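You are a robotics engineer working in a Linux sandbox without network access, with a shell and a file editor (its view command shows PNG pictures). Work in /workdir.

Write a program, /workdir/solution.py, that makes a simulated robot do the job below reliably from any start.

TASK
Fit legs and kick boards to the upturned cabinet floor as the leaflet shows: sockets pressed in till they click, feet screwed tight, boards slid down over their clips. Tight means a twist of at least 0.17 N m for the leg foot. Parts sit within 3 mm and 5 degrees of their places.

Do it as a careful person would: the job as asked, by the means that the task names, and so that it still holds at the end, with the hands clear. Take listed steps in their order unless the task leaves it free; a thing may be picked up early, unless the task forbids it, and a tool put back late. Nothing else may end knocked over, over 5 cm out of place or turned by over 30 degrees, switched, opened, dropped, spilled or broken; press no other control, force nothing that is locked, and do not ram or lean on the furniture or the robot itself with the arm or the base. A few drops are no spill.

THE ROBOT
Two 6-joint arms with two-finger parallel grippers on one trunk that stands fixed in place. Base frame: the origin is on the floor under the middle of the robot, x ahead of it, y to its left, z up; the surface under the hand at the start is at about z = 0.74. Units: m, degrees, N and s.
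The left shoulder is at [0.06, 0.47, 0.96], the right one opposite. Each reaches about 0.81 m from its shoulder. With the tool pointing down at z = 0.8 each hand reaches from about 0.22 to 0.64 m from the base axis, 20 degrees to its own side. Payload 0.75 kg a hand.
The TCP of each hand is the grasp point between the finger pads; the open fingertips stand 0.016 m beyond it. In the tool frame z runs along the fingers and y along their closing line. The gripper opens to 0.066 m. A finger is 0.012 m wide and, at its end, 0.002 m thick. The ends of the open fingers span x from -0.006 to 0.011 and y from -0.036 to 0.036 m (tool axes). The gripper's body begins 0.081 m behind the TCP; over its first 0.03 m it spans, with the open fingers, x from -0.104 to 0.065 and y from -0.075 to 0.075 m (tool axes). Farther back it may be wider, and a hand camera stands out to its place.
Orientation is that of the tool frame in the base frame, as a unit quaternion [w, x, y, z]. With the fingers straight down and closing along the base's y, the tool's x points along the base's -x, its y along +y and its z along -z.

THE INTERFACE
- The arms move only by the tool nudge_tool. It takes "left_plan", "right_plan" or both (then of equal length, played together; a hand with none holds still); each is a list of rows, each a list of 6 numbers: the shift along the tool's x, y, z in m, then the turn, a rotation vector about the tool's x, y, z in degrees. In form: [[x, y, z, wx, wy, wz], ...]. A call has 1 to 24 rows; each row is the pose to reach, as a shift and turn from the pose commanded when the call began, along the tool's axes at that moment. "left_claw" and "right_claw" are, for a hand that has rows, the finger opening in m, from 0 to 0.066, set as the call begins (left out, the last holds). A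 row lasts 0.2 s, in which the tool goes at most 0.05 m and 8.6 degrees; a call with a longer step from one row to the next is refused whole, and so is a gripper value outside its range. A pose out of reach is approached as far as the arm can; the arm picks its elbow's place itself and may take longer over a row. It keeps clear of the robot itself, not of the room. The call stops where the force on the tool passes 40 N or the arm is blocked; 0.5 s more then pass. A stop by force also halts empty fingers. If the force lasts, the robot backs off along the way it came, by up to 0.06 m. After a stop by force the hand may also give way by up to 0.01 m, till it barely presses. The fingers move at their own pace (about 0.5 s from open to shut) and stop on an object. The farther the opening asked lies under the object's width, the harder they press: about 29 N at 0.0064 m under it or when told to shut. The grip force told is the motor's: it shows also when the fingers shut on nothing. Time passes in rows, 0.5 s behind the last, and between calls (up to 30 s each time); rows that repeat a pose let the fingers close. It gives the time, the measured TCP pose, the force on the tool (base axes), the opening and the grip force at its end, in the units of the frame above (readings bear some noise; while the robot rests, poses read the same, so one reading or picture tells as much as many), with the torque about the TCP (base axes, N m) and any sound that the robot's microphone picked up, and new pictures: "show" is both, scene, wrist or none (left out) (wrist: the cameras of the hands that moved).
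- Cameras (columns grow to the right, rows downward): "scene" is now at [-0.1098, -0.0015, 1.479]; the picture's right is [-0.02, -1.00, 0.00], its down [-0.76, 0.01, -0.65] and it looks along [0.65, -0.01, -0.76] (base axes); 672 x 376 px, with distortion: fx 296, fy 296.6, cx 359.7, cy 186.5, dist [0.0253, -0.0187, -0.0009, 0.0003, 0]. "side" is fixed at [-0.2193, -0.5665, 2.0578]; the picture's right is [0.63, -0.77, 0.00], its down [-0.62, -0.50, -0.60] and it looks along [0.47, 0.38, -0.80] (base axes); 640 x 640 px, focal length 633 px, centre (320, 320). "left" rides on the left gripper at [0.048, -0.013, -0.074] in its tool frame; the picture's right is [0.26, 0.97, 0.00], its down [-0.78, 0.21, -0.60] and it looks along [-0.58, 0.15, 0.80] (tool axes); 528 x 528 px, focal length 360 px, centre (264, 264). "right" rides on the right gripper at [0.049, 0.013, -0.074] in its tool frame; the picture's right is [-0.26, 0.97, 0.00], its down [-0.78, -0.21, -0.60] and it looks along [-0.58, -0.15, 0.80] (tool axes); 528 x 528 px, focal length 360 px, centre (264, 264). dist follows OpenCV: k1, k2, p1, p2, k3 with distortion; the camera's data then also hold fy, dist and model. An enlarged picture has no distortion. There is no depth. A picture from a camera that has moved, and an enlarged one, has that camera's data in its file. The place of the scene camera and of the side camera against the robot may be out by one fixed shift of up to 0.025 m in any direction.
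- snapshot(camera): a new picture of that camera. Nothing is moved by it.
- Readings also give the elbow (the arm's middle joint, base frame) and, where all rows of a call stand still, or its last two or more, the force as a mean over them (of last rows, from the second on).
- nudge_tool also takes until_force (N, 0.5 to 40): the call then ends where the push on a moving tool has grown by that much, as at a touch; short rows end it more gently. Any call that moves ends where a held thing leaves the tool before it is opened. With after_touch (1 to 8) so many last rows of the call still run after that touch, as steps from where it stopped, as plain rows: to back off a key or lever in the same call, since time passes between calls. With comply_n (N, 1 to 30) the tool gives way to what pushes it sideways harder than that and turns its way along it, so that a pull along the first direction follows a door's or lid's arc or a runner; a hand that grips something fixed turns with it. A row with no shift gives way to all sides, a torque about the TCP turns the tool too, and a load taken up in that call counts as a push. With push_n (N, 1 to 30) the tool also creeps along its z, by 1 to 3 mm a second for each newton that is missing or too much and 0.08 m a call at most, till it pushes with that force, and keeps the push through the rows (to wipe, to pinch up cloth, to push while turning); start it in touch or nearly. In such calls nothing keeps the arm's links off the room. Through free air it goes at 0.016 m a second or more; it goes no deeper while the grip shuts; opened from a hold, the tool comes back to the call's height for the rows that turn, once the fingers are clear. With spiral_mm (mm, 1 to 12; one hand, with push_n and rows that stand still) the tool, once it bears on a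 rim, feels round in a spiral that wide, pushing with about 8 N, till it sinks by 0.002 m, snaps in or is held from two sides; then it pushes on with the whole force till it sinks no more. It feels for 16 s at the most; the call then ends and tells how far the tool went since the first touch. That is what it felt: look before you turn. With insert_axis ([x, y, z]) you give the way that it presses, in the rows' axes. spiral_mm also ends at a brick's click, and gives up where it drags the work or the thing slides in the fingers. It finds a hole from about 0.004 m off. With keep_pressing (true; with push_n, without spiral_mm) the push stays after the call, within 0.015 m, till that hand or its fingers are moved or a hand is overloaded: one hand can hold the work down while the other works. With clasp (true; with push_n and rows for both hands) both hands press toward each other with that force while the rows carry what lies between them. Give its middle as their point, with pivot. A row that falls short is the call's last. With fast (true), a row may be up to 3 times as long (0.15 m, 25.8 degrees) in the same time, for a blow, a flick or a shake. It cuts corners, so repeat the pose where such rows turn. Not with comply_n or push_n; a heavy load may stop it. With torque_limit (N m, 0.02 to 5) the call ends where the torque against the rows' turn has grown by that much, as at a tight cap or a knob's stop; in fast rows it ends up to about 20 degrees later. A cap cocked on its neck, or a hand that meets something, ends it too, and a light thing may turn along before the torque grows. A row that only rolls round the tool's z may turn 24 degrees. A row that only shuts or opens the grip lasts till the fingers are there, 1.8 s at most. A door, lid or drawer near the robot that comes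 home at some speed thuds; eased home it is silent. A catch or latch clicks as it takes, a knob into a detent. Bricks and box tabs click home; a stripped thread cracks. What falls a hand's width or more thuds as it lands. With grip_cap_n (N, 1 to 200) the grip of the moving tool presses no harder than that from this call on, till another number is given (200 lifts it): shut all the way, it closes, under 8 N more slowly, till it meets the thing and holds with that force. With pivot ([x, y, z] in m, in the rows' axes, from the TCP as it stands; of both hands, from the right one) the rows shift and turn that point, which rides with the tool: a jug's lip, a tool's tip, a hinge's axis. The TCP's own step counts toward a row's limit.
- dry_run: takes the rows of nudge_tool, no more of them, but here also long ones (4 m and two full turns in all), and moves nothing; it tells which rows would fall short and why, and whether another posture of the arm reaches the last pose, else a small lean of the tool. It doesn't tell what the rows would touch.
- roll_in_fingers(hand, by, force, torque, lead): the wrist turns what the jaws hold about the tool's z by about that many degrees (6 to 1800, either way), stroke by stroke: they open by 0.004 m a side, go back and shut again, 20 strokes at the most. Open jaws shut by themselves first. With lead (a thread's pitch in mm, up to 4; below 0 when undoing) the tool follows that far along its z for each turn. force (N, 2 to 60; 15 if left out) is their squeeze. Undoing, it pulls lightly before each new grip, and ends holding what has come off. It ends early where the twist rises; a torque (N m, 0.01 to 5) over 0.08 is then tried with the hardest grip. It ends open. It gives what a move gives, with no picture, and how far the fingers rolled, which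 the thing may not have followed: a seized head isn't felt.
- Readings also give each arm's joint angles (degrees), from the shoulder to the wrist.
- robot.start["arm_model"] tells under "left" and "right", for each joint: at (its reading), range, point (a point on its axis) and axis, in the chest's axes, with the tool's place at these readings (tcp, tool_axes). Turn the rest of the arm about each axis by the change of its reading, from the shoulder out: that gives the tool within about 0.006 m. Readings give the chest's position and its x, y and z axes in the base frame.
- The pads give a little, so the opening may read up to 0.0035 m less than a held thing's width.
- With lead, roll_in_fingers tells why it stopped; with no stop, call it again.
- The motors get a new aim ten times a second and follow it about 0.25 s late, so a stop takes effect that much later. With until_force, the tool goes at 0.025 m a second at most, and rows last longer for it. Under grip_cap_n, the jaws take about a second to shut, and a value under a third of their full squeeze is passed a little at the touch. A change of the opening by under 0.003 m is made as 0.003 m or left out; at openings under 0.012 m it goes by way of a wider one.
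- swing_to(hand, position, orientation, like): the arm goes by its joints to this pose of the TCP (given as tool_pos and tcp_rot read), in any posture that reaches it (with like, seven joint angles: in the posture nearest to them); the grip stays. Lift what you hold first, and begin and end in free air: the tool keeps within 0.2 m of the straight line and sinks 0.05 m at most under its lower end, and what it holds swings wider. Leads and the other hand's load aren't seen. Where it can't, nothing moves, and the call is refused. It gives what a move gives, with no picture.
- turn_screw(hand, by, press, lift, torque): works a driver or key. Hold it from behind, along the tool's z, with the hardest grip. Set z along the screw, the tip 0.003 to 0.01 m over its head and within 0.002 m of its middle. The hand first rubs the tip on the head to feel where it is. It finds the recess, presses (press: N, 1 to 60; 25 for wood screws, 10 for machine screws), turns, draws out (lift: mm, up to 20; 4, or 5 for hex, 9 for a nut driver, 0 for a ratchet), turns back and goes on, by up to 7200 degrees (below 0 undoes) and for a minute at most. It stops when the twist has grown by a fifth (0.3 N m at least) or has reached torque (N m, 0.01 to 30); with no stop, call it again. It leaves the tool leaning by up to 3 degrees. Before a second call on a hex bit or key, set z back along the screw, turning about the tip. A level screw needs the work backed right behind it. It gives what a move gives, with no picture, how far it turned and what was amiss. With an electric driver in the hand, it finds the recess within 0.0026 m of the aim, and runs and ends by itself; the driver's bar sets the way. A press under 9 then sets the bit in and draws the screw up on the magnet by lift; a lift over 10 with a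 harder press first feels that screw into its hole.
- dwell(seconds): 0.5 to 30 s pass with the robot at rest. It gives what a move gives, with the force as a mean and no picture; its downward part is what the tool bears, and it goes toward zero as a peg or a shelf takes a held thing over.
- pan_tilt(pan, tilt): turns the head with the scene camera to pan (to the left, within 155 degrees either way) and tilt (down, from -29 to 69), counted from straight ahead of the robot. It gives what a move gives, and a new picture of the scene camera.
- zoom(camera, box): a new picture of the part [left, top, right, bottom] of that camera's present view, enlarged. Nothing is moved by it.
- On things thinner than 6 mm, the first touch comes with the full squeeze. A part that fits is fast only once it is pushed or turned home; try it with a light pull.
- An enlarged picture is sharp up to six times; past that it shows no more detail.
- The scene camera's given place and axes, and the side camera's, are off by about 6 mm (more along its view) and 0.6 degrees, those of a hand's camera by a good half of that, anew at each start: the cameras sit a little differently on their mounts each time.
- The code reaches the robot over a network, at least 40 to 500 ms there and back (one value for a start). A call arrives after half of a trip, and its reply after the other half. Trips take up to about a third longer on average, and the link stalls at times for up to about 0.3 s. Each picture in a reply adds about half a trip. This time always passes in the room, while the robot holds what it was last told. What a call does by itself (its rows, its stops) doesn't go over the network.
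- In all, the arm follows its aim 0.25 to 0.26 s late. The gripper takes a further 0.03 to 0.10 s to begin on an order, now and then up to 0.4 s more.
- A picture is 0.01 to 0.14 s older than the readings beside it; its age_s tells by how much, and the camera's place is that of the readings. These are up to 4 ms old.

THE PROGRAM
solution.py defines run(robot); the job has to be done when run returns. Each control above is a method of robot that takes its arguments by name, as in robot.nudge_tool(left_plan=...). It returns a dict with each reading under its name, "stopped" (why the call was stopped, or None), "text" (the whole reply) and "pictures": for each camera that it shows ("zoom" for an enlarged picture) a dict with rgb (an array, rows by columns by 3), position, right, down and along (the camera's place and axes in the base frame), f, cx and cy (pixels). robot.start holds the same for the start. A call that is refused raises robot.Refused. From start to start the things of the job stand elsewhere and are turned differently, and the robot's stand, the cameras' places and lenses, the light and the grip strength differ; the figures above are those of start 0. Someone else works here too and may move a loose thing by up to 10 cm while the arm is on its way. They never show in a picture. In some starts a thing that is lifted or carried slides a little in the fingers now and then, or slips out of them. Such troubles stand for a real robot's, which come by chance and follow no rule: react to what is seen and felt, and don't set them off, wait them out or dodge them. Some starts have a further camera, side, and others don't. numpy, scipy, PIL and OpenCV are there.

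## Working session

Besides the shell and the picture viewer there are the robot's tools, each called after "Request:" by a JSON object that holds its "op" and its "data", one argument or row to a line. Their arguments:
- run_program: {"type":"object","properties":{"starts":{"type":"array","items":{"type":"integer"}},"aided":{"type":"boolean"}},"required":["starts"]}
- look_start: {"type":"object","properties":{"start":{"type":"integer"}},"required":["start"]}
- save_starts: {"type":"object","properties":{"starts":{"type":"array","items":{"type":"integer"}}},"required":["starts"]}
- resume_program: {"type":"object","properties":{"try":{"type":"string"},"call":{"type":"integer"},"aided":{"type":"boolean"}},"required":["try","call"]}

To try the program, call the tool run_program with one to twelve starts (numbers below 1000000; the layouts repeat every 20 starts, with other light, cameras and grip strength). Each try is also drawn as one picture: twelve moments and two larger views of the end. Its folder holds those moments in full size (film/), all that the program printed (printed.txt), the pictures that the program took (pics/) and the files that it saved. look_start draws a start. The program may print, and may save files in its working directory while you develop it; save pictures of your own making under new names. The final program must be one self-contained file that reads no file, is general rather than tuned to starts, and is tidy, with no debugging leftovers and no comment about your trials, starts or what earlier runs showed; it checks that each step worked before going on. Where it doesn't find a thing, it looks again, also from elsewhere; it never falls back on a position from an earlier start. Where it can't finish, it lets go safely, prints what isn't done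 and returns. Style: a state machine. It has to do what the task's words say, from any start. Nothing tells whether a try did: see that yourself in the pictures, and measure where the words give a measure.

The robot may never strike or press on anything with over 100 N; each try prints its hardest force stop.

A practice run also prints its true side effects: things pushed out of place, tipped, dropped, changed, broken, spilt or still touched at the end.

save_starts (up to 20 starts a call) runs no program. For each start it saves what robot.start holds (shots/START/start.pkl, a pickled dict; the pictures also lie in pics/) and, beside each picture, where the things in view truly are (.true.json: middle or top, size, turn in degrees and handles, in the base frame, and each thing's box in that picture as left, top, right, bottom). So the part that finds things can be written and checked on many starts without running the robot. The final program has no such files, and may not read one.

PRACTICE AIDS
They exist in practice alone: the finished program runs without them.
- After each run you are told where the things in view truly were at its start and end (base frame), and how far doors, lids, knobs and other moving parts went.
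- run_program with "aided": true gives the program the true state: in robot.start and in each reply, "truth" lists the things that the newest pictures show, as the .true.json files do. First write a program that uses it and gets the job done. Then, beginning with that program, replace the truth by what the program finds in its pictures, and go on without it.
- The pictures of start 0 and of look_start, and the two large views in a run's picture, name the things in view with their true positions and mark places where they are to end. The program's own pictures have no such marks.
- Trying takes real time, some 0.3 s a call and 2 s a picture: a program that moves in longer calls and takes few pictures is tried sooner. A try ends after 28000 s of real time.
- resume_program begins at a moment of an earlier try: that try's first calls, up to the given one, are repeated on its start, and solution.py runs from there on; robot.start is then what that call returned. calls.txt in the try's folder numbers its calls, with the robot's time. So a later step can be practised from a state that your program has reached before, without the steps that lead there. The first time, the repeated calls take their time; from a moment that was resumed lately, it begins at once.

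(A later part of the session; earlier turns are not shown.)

Request:
{"op": "run_program", "data": {
  "starts": [81,82,86,87,89,92,93,95,97,99]
}}

```text
start 81: the program ran to its end; ended at 1984 s after 947 calls; force stops 0; side effects: none; picture: runs/035_start81/film.png
truly, at the start (base frame, m): leg post middle [0.659, 0.301, 0.78], turned 150.0 degrees; leg post middle [0.304, 0.473, 0.78], turned 161.0 degrees; leg post middle [0.672, 0.054, 0.78], turned -18.0 degrees; leg post middle [0.354, 0.584, 0.78], turned 94.0 degrees; kick board clip middle [0.334, 0.314, 0.747], turned -85.0 degrees; kick board clip middle [0.69, 0.476, 0.747], turned 16.0 degrees; kick board clip middle [0.536, 0.482, 0.747], turned -169.0 degrees; kick board clip middle [0.532, 0.632, 0.747], turned -15.0 degrees; long kick board middle [0.413, -0.236, 0.793], turned -7.0 degrees; short kick board middle [0.404, -0.311, 0.793], turned -7.0 degrees; corner trim middle [0.562, -0.398, 0.785], turned -100.0 degrees; leg socket middle [0.439, 0.489, 0.76], turned 63.0 degrees; leg socket middle [0.473, 0.362, 0.76], turned 97.0 degrees; leg socket middle [0.648, 0.125, 0.76], turned -67.0 degrees; leg socket middle [0.579, 0.385, 0.76], turned -45.0 degrees; leg foot middle [0.347, -0.16, 0.76], turned 164.0 degrees
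truly, at the end (base frame, m): leg post middle [0.415, 0.185, 0.803], turned 180.0 degrees; leg post middle [0.545, 0.014, 0.803], turned 0.0 degrees; leg post middle [0.415, 0.014, 0.803], turned 180.0 degrees; leg post middle [0.545, 0.185, 0.803], turned 89.0 degrees; kick board clip middle [0.406, 0.185, 0.794], turned -90.0 degrees; kick board clip middle [0.415, 0.006, 0.808], turned 0.0 degrees; kick board clip middle [0.545, 0.006, 0.794], turned 0.0 degrees; kick board clip middle [0.406, 0.015, 0.794], turned -90.0 degrees; long kick board middle [0.374, 0.116, 0.803], turned -90.0 degrees; short kick board middle [0.489, -0.026, 0.803], turned 1.0 degrees; corner trim middle [0.373, -0.027, 0.803], turned -89.0 degrees; leg socket middle [0.545, 0.015, 0.767], turned 180.0 degrees; leg socket middle [0.545, 0.185, 0.767], turned 90.0 degrees; leg socket middle [0.415, 0.015, 0.767], turned 0.0 degrees; leg socket middle [0.415, 0.185, 0.767], turned 0.0 degrees; leg foot middle [0.545, 0.185, 0.84], turned -170.0 degrees
All parts are fitted.

start 82: the program ran to its end; ended at 2435 s after 1116 calls; force stops 0; side effects: none; picture: runs/035_start82/film.png
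truly, at the start (base frame, m): leg post middle [0.566, 0.293, 0.78], turned -144.0 degrees; leg post middle [0.677, 0.041, 0.78], turned -9.0 degrees; leg post middle [0.343, 0.234, 0.78], turned -97.0 degrees; leg post middle [0.511, 0.104, 0.78], turned 125.0 degrees; kick board clip middle [0.446, 0.271, 0.747], turned -16.0 degrees; kick board clip middle [0.317, 0.309, 0.747], turned 89.0 degrees; kick board clip middle [0.316, 0.419, 0.747], turned -22.0 degrees; kick board clip middle [0.69, 0.378, 0.747], turned 179.0 degrees; long kick board middle [0.428, -0.439, 0.793], turned -5.0 degrees; short kick board middle [0.421, -0.515, 0.793], turned -5.0 degrees; corner trim middle [0.656, -0.375, 0.785], turned -168.0 degrees; leg socket middle [0.335, 0.141, 0.76], turned 153.0 degrees; leg socket middle [0.411, 0.377, 0.76], turned 122.0 degrees; leg socket middle [0.623, 0.199, 0.76], turned -137.0 degrees; leg socket middle [0.434, 0.174, 0.76], turned 80.0 degrees; leg foot middle [0.298, -0.375, 0.759], turned -87.0 degrees
truly, at the end (base frame, m): leg post middle [0.415, -0.012, 0.803], turned 179.0 degrees; leg post middle [0.413, -0.182, 0.803], turned -90.0 degrees; leg post middle [0.544, -0.012, 0.803], turned 89.0 degrees; leg post middle [0.544, -0.182, 0.803], turned 179.0 degrees; kick board clip middle [0.405, -0.181, 0.794], turned -90.0 degrees; kick board clip middle [0.544, -0.191, 0.794], turned 0.0 degrees; kick board clip middle [0.407, -0.012, 0.794], turned -91.0 degrees; kick board clip middle [0.414, -0.19, 0.808], turned 0.0 degrees; long kick board middle [0.374, -0.08, 0.803], turned -91.0 degrees; short kick board middle [0.487, -0.223, 0.803], turned 0.0 degrees; corner trim middle [0.372, -0.222, 0.803], turned -91.0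 degrees; leg socket middle [0.545, -0.012, 0.767], turned 90.0 degrees; leg socket middle [0.415, -0.012, 0.767], turned 90.0 degrees; leg socket middle [0.414, -0.182, 0.767], turned 180.0 degrees; leg socket middle [0.544, -0.182, 0.767], turned 0.0 degrees; leg foot middle [0.415, -0.012, 0.84], turned 53.0 degrees
Setback: a clip is not where it was.
All parts are fitted.

start 86: the program ran to its end; ended at 2695 s after 1119 calls; force stops 0; side effects: none; picture: runs/035_start86/film.png
truly, at the start (base frame, m): leg post middle [0.364, 0.31, 0.78], turned -84.0 degrees; leg post middle [0.483, 0.348, 0.78], turned 19.0 degrees; leg post middle [0.407, 0.388, 0.78], turned 76.0 degrees; leg post middle [0.598, 0.247, 0.78], turned 169.0 degrees; kick board clip middle [0.532, 0.564, 0.747], turned -42.0 degrees; kick board clip middle [0.589, 0.331, 0.747], turned 164.0 degrees; kick board clip middle [0.382, 0.455, 0.747], turned -60.0 degrees; kick board clip middle [0.704, 0.452, 0.747], turned 38.0 degrees; long kick board middle [0.522, -0.434, 0.785], turned -174.0 degrees; short kick board middle [0.431, -0.325, 0.793], turned -12.0 degrees; corner trim middle [0.611, -0.269, 0.785], turned -148.0 degrees; leg socket middle [0.303, 0.271, 0.76], turned -85.0 degrees; leg socket middle [0.392, 0.538, 0.76], turned -14.0 degrees; leg socket middle [0.668, 0.272, 0.76], turned 59.0 degrees; leg socket middle [0.499, 0.432, 0.76], turned 85.0 degrees; leg foot middle [0.278, -0.141, 0.759], turned -119.0 degrees
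truly, at the end (base frame, m): leg post middle [0.542, -0.038, 0.803], turned 179.0 degrees; leg post middle [0.415, 0.134, 0.803], turned -1.0 degrees; leg post middle [0.546, 0.132, 0.803], turned 89.0 degrees; leg post middle [0.412, -0.036, 0.803], turned 89.0 degrees; kick board clip middle [0.407, 0.135, 0.794], turned -91.0 degrees; kick board clip middle [0.404, -0.036, 0.794], turned -92.0 degrees; kick board clip middle [0.543, -0.047, 0.794], turned 0.0 degrees; kick board clip middle [0.412, -0.045, 0.808], turned -1.0 degrees; long kick board middle [0.373, 0.066, 0.803], turned -91.0 degrees; short kick board middle [0.485, -0.078, 0.803], turned 0.0 degrees; corner trim middle [0.371, -0.078, 0.803], turned -93.0 degrees; leg socket middle [0.416, 0.134, 0.767], turned 179.0 degrees; leg socket middle [0.542, -0.038, 0.767], turned -91.0 degrees; leg socket middle [0.412, -0.036, 0.767], turned 89.0 degrees; leg socket middle [0.546, 0.132, 0.767], turned 89.0 degrees; leg foot middle [0.415, 0.134, 0.84], turned -102.0 degrees
All parts are fitted.

start 87: the program ran to its end; ended at 2424 s after 1057 calls; force stops 0; side effects: none; picture: runs/035_start87/film.png
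truly, at the start (base frame, m): leg post middle [0.734, 0.246, 0.78], turned 144.0 degrees; leg post middle [0.444, 0.224, 0.78], turned 3.0 degrees; leg post middle [0.573, 0.328, 0.78], turned 123.0 degrees; leg post middle [0.797, 0.285, 0.78], turned -76.0 degrees; kick board clip middle [0.426, 0.334, 0.747], turned -158.0 degrees; kick board clip middle [0.346, 0.321, 0.747], turned -30.0 degrees; kick board clip middle [0.518, 0.402, 0.747], turned -135.0 degrees; kick board clip middle [0.599, 0.209, 0.747], turned 68.0 degrees; long kick board middle [0.439, -0.338, 0.793], turned 4.0 degrees; short kick board middle [0.444, -0.413, 0.793], turned 4.0 degrees; corner trim middle [0.624, -0.35, 0.785], turned -7.0 degrees; leg socket middle [0.36, 0.204, 0.76], turned -97.0 degrees; leg socket middle [0.437, 0.527, 0.76], turned 117.0 degrees; leg socket middle [0.404, 0.414, 0.76], turned 178.0 degrees; leg socket middle [0.327, 0.486, 0.76], turned 100.0 degrees; leg foot middle [0.401, -0.202, 0.767], turned -89.0 degrees
truly, at the end (base frame, m): leg post middle [0.415, 0.086, 0.803], turned 179.0 degrees; leg post middle [0.544, 0.086, 0.803], turned 0.0 degrees; leg post middle [0.546, -0.084, 0.803], turned 90.0 degrees; leg post middle [0.415, -0.084, 0.803], turned -89.0 degrees; kick board clip middle [0.407, -0.084, 0.794], turned -90.0 degrees; kick board clip middle [0.416, -0.093, 0.808], turned 1.0 degrees; kick board clip middle [0.406, 0.086, 0.794], turned -91.0 degrees; kick board clip middle [0.546, -0.092, 0.794], turned 1.0 degrees; long kick board middle [0.374, 0.017, 0.803], turned -90.0 degrees; short kick board middle [0.49, -0.124, 0.803], turned 1.0 degrees; corner trim middle [0.374, -0.126, 0.803], turned -90.0 degrees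; leg socket middle [0.545, 0.086, 0.767], turned -90.0 degrees; leg socket middle [0.415, -0.084, 0.767], turned -180.0 degrees; leg socket middle [0.415, 0.086, 0.767], turned 90.0 degrees; leg socket middle [0.545, -0.084, 0.767], turned 0.0 degrees; leg foot middle [0.415, 0.086, 0.84], turned -102.0 degrees
All parts are fitted.

start 89: the program ran to its end; ended at 2184 s after 981 calls; force stops 0; side effects: none; picture: runs/035_start89/film.png
truly, at the start (base frame, m): leg post middle [0.478, 0.376, 0.78], turned -79.0 degrees; leg post middle [0.559, 0.307, 0.78], turned -89.0 degrees; leg post middle [0.649, 0.02, 0.78], turned -167.0 degrees; leg post middle [0.356, 0.428, 0.78], turned 84.0 degrees; kick board clip middle [0.281, 0.067, 0.747], turned -1.0 degrees; kick board clip middle [0.427, 0.287, 0.747], turned -92.0 degrees; kick board clip middle [0.637, 0.34, 0.747], turned -158.0 degrees; kick board clip middle [0.559, 0.429, 0.747], turned -157.0 degrees; long kick board middle [0.433, -0.363, 0.793], turned 5.0 degrees; short kick board middle [0.375, -0.481, 0.785], turned 162.0 degrees; corner trim middle [0.579, -0.292, 0.785], turned -75.0 degrees; leg socket middle [0.332, 0.217, 0.76], turned 108.0 degrees; leg socket middle [0.336, 0.301, 0.76], turned 86.0 degrees; leg socket middle [0.522, 0.231, 0.76], turned -97.0 degrees; leg socket middle [0.753, 0.279, 0.76], turned 45.0 degrees; leg foot middle [0.298, -0.295, 0.759], turned -168.0 degrees
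truly, at the end (base frame, m): leg post middle [0.417, 0.083, 0.803], turned 178.0 degrees; leg post middle [0.547, 0.079, 0.803], turned -92.0 degrees; leg post middle [0.412, -0.088, 0.803], turned -91.0 degrees; leg post middle [0.542, -0.091, 0.803], turned -2.0 degrees; kick board clip middle [0.404, -0.087, 0.794], turned -93.0 degrees; kick board clip middle [0.41, 0.083, 0.794], turned -93.0 degrees; kick board clip middle [0.542, -0.1, 0.794], turned -1.0 degrees; kick board clip middle [0.413, -0.096, 0.808], turned -1.0 degrees; long kick board middle [0.375, 0.015, 0.803], turned -92.0 degrees; short kick board middle [0.485, -0.131, 0.803], turned -1.0 degrees; corner trim middle [0.37, -0.128, 0.803], turned -94.0 degrees; leg socket middle [0.417, 0.082, 0.767], turned 88.0 degrees; leg socket middle [0.542, -0.091, 0.767], turned -2.0 degrees; leg socket middle [0.547, 0.079, 0.767], turned -92.0 degrees; leg socket middle [0.412, -0.088, 0.767], turned -2.0 degrees; leg foot middle [0.412, -0.088, 0.84], turned -148.0 degrees
All parts are fitted.

start 92: the program ran to its end; ended at 3710 s after 1363 calls; force stops 0; side effects: none; picture: runs/035_start92/film.png
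truly, at the start (base frame, m): leg post middle [0.589, 0.363, 0.78], turned 38.0 degrees; leg post middle [0.579, 0.155, 0.78], turned -135.0 degrees; leg post middle [0.576, 0.305, 0.78], turned -129.0 degrees; leg post middle [0.663, 0.223, 0.78], turned -64.0 degrees; kick board clip middle [0.32, 0.344, 0.747], turned -88.0 degrees; kick board clip middle [0.416, 0.224, 0.747], turned -9.0 degrees; kick board clip middle [0.409, 0.384, 0.747], turned 146.0 degrees; kick board clip middle [0.489, 0.185, 0.747], turned 178.0 degrees; long kick board middle [0.465, -0.53, 0.785], turned 5.0 degrees; short kick board middle [0.531, -0.61, 0.785], turned -16.0 degrees; corner trim middle [0.666, -0.221, 0.785], turned 108.0 degrees; leg socket middle [0.31, 0.116, 0.76], turned -83.0 degrees; leg socket middle [0.299, 0.222, 0.76], turned -58.0 degrees; leg socket middle [0.455, 0.1, 0.76], turned -68.0 degrees; leg socket middle [0.493, 0.367, 0.76], turned 82.0 degrees; leg foot middle [0.278, -0.212, 0.759], turned -7.0 degrees
truly, at the end (base frame, m): leg post middle [0.546, -0.016, 0.803], turned 90.0 degrees; leg post middle [0.416, -0.015, 0.803], turned 180.0 degrees; leg post middle [0.545, -0.186, 0.803], turned 180.0 degrees; leg post middle [0.415, -0.185, 0.803], turned -90.0 degrees; kick board clip middle [0.415, -0.193, 0.808], turned 0.0 degrees; kick board clip middle [0.406, -0.185, 0.794], turned -91.0 degrees; kick board clip middle [0.545, -0.194, 0.794], turned 0.0 degrees; kick board clip middle [0.408, -0.015, 0.794], turned -91.0 degrees; long kick board middle [0.375, -0.083, 0.803], turned -91.0 degrees; short kick board middle [0.489, -0.227, 0.803], turned 0.0 degrees; corner trim middle [0.69, -0.182, 0.754], turned 129.0 degrees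; leg socket middle [0.546, -0.016, 0.767], turned 180.0 degrees; leg socket middle [0.415, -0.185, 0.767], turned -90.0 degrees; leg socket middle [0.545, -0.186, 0.767], turned -90.0 degrees; leg socket middle [0.416, -0.015, 0.767], turned 0.0 degrees; leg foot middle [0.545, -0.186, 0.84], turned -10.0 degrees
Setback: a socket is not where it was.
Setback: the right arm was kept from its aim.
Setback: the right arm was kept from its aim.
Setback: the right arm was stopped in row 7 (right hand): the held thing left the tool; the commanded pose is now the measured one.
Setback: no corner trim was found that a hand can fit.
Setback: a corner trim is not where it was.
Setback: no corner trim was found that a hand can fit.
Setback: no corner trim was found that a hand can fit.
Setback: no corner trim was found that a hand can fit.
Setback: no corner trim was found that a hand can fit.
Setback: a corner trim is not where it was.
Setback: no corner trim was found that a hand can fit.
Not done: 1 x corner trim

start 93: the program ran to its end; ended at 2678 s after 1157 calls; force stops 0; side effects: none; picture: runs/035_start93/film.png
truly, at the start (base frame, m): leg post middle [0.457, 0.337, 0.78], turned 43.0 degrees; leg post middle [0.314, 0.282, 0.78], turned 179.0 degrees; leg post middle [0.651, 0.141, 0.78], turned -41.0 degrees; leg post middle [0.698, 0.439, 0.78], turned -107.0 degrees; kick board clip middle [0.308, 0.376, 0.747], turned -133.0 degrees; kick board clip middle [0.57, 0.478, 0.747], turned 80.0 degrees; kick board clip middle [0.578, 0.289, 0.747], turned 151.0 degrees; kick board clip middle [0.678, 0.335, 0.747], turned 147.0 degrees; long kick board middle [0.412, -0.371, 0.793], turned -5.0 degrees; short kick board middle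 [0.422, -0.546, 0.785], turned -153.0 degrees; corner trim middle [0.698, -0.476, 0.785], turned 156.0 degrees; leg socket middle [0.347, 0.157, 0.76], turned 88.0 degrees; leg socket middle [0.547, 0.174, 0.76], turned 65.0 degrees; leg socket middle [0.449, 0.149, 0.76], turned -22.0 degrees; leg socket middle [0.471, 0.262, 0.76], turned 0.0 degrees; leg foot middle [0.29, -0.3, 0.76], turned -102.0 degrees
truly, at the end (base frame, m): leg post middle [0.542, -0.139, 0.803], turned 0.0 degrees; leg post middle [0.413, 0.032, 0.803], turned 90.0 degrees; leg post middle [0.412, -0.138, 0.803], turned -90.0 degrees; leg post middle [0.544, 0.031, 0.803], turned -91.0 degrees; kick board clip middle [0.405, 0.033, 0.794], turned -90.0 degrees; kick board clip middle [0.404, -0.138, 0.794], turned -90.0 degrees; kick board clip middle [0.542, -0.147, 0.794], turned 0.0 degrees; kick board clip middle [0.412, -0.147, 0.808], turned 0.0 degrees; long kick board middle [0.372, -0.037, 0.803], turned -90.0 degrees; short kick board middle [0.486, -0.179, 0.803], turned 0.0 degrees; corner trim middle [0.371, -0.179, 0.803], turned -95.0 degrees; leg socket middle [0.542, -0.139, 0.767], turned 0.0 degrees; leg socket middle [0.413, 0.032, 0.767], turned 0.0 degrees; leg socket middle [0.412, -0.138, 0.767], turned 0.0 degrees; leg socket middle [0.543, 0.031, 0.767], turned 180.0 degrees; leg foot middle [0.412, -0.138, 0.84], turned -101.0 degrees
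Setback: the hand was pushed off its line.
All parts are fitted.

start 95: the program ran to its end; ended at 2647 s after 1204 calls; force stops 0; side effects: none; picture: runs/035_start95/film.png
truly, at the start (base frame, m): leg post middle [0.521, 0.289, 0.78], turned -37.0 degrees; leg post middle [0.584, 0.243, 0.78], turned -119.0 degrees; leg post middle [0.656, -0.097, 0.78], turned -100.0 degrees; leg post middle [0.593, 0.303, 0.78], turned 2.0 degrees; kick board clip middle [0.506, 0.212, 0.747], turned 147.0 degrees; kick board clip middle [0.65, 0.112, 0.747], turned 111.0 degrees; kick board clip middle [0.367, 0.224, 0.747], turned 91.0 degrees; kick board clip middle [0.456, 0.105, 0.747], turned 173.0 degrees; long kick board middle [0.275, -0.308, 0.785], turned -89.0 degrees; short kick board middle [0.545, -0.558, 0.785], turned -98.0 degrees; corner trim middle [0.66, -0.562, 0.785], turned -43.0 degrees; leg socket middle [0.279, 0.059, 0.76], turned -4.0 degrees; leg socket middle [0.38, 0.111, 0.76], turned 87.0 degrees; leg socket middle [0.333, 0.414, 0.76], turned -41.0 degrees; leg socket middle [0.504, 0.367, 0.76], turned 92.0 degrees; leg foot middle [0.653, -0.376, 0.759], turned 148.0 degrees
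truly, at the end (base frame, m): leg post middle [0.412, -0.187, 0.803], turned -91.0 degrees; leg post middle [0.414, -0.017, 0.803], turned 179.0 degrees; leg post middle [0.542, -0.189, 0.803], turned -91.0 degrees; leg post middle [0.544, -0.019, 0.803], turned -1.0 degrees; kick board clip middle [0.404, -0.187, 0.794], turned -91.0 degrees; kick board clip middle [0.412, -0.196, 0.808], turned -1.0 degrees; kick board clip middle [0.542, -0.196, 0.794], turned -1.0 degrees; kick board clip middle [0.406, -0.016, 0.794], turned -91.0 degrees; long kick board middle [0.372, -0.085, 0.803], turned -91.0 degrees; short kick board middle [0.484, -0.228, 0.803], turned 0.0 degrees; corner trim middle [0.37, -0.228, 0.803], turned -94.0 degrees; leg socket middle [0.542, -0.189, 0.767], turned -91.0 degrees; leg socket middle [0.545, -0.019, 0.767], turned -1.0 degrees; leg socket middle [0.412, -0.187, 0.767], turned 179.0 degrees; leg socket middle [0.415, -0.017, 0.767], turned 89.0 degrees; leg foot middle [0.412, -0.188, 0.84], turned -171.0 degrees
Setback: a socket is not where it was.
All parts are fitted.

start 97: the program ran to its end; ended at 1786 s after 747 calls; force stops 0; side effects: leg post on the floor; picture: runs/035_start97/film.png
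truly, at the start (base frame, m): leg post middle [0.638, -0.096, 0.78], turned -69.0 degrees; leg post middle [0.489, 0.111, 0.78], turned -160.0 degrees; leg post middle [0.542, 0.168, 0.78], turned 49.0 degrees; leg post middle [0.561, 0.256, 0.78], turned 144.0 degrees; kick board clip middle [0.292, 0.32, 0.747], turned -93.0 degrees; kick board clip middle [0.304, 0.162, 0.747], turned 80.0 degrees; kick board clip middle [0.414, 0.114, 0.747], turned -97.0 degrees; kick board clip middle [0.609, 0.172, 0.747], turned -167.0 degrees; long kick board middle [0.417, -0.429, 0.793], turned -6.0 degrees; short kick board middle [0.409, -0.505, 0.793], turned -6.0 degrees; corner trim middle [0.598, -0.512, 0.785], turned 32.0 degrees; leg socket middle [0.346, 0.238, 0.76], turned -112.0 degrees; leg socket middle [0.339, 0.418, 0.76], turned 37.0 degrees; leg socket middle [0.765, 0.252, 0.76], turned -20.0 degrees; leg socket middle [0.678, 0.316, 0.76], turned 13.0 degrees; leg foot middle [0.668, -0.18, 0.759], turned 122.0 degrees
truly, at the end (base frame, m): leg post middle [0.545, -0.015, 0.803], turned -91.0 degrees; leg post middle [0.545, -0.185, 0.803], turned -90.0 degrees; leg post middle [0.415, -0.016, 0.803], turned -1.0 degrees; leg post middle [0.243, -0.253, 0.015], turned -102.0 degrees; kick board clip middle [0.292, 0.32, 0.747], turned -93.0 degrees; kick board clip middle [0.304, 0.162, 0.747], turned 80.0 degrees; kick board clip middle [0.414, 0.114, 0.747], turned -97.0 degrees; kick board clip middle [0.609, 0.172, 0.747], turned -167.0 degrees; long kick board middle [0.417, -0.429, 0.793], turned -6.0 degrees; short kick board middle [0.409, -0.505, 0.793], turned -6.0 degrees; corner trim middle [0.598, -0.512, 0.785], turned 32.0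 degrees; leg socket middle [0.545, -0.185, 0.767], turned -180.0 degrees; leg socket middle [0.545, -0.015, 0.767], turned -90.0 degrees; leg socket middle [0.415, -0.185, 0.767], turned -90.0 degrees; leg socket middle [0.415, -0.015, 0.767], turned -90.0 degrees; leg foot middle [0.668, -0.18, 0.759], turned 122.0 degrees
Setback: a socket is not where it was.
Setback: the right arm was stopped in row 20 (right hand): the held thing left the tool; the commanded pose is now the measured one.
Setback: no post was found that a hand can fit.
Setback: no post was found that a hand can fit.
Setback: no post was found that a hand can fit.
Setback: no post was found that a hand can fit.
Setback: no post was found that a hand can fit.
Setback: no post was found that a hand can fit.
Setback: no post was found that a hand can fit.
Not done: 1 x post, 4 x clip, 4 x foot, 1 x long board, 1 x short board, 1 x corner trim

start 99: the program ran to its end; ended at 4872 s after 1706 calls; force stops 2, the hardest at 43 N; side effects: none; picture: runs/035_start99/film.png
truly, at the start (base frame, m): leg post middle [0.292, -0.09, 0.78], turned -166.0 degrees; leg post middle [0.719, 0.213, 0.78], turned 35.0 degrees; leg post middle [0.537, 0.148, 0.78], turned 82.0 degrees; leg post middle [0.451, 0.335, 0.78], turned 2.0 degrees; kick board clip middle [0.334, 0.419, 0.747], turned -101.0 degrees; kick board clip middle [0.655, 0.404, 0.747], turned -162.0 degrees; kick board clip middle [0.613, 0.131, 0.747], turned -164.0 degrees; kick board clip middle [0.599, 0.22, 0.747], turned -111.0 degrees; long kick board middle [0.4, -0.409, 0.793], turned -1.0 degrees; short kick board middle [0.399, -0.485, 0.793], turned -1.0 degrees; corner trim middle [0.672, -0.26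, 0.785], turned 119.0 degrees; leg socket middle [0.339, 0.096, 0.76], turned 98.0 degrees; leg socket middle [0.366, 0.211, 0.76], turned 11.0 degrees; leg socket middle [0.417, 0.109, 0.76], turned -80.0 degrees; leg socket middle [0.492, 0.234, 0.76], turned -109.0 degrees; leg foot middle [0.66, -0.354, 0.759], turned 141.0 degrees
truly, at the end (base frame, m): leg post middle [0.546, -0.014, 0.803], turned -90.0 degrees; leg post middle [0.416, -0.184, 0.803], turned -90.0 degrees; leg post middle [0.416, -0.014, 0.803], turned 0.0 degrees; leg post middle [0.601, -0.107, 0.772], turned -129.0 degrees; kick board clip middle [0.408, -0.185, 0.794], turned -90.0 degrees; kick board clip middle [0.532, -0.221, 0.779], turned -21.0 degrees; kick board clip middle [0.416, -0.192, 0.808], turned 0.0 degrees; kick board clip middle [0.408, -0.014, 0.794], turned -90.0 degrees; long kick board middle [0.4, -0.409, 0.793], turned -1.0 degrees; short kick board middle [0.399, -0.485, 0.793], turned -1.0 degrees; corner trim middle [0.672, -0.26, 0.785], turned 119.0 degrees; leg socket middle [0.546, -0.014, 0.767], turned 0.0 degrees; leg socket middle [0.416, -0.184, 0.767], turned -90.0 degrees; leg socket middle [0.546, -0.184, 0.767], turned -90.0 degrees; leg socket middle [0.416, -0.014, 0.767], turned 180.0 degrees; leg foot middle [0.546, -0.014, 0.84], turned 169.0 degrees
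Setback: the right arm was stopped in row 12 (right hand): the force on the tool passed its limit at 40 N (the readings are from after the stop); the commanded pose is now the measured one.
Setback: the right arm was stopped in row 4 (right hand): the force on the tool passed its limit at 43 N (the readings are from after the stop); the commanded pose is now the measured one.
Setback: the right arm was kept from its aim.
Setback: the right arm was kept from its aim.
Setback: the fingers did not close on the post.
Setback: a foot is not where it was.
Setback: a post is not where it was.
Setback: a foot is not where it was.
Setback: a foot is not where it was.
Setback: a foot is not where it was.
Setback: a post is not where it was.
Setback: a post is not where it was.
Setback: a post is not where it was.
Setback: a post is not where it was.
Setback: a foot is not where it was.
Setback: a foot is not where it was.
Setback: the fingers did not close on the post.
Setback: no post was found that a hand can fit.
Setback: no post was found that a hand can fit.
Setback: no post was found that a hand can fit.
Setback: no post was found that a hand can fit.
Not done: 1 x post, 3 x foot, 1 x long board, 1 x short board, 1 x corner trim
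```

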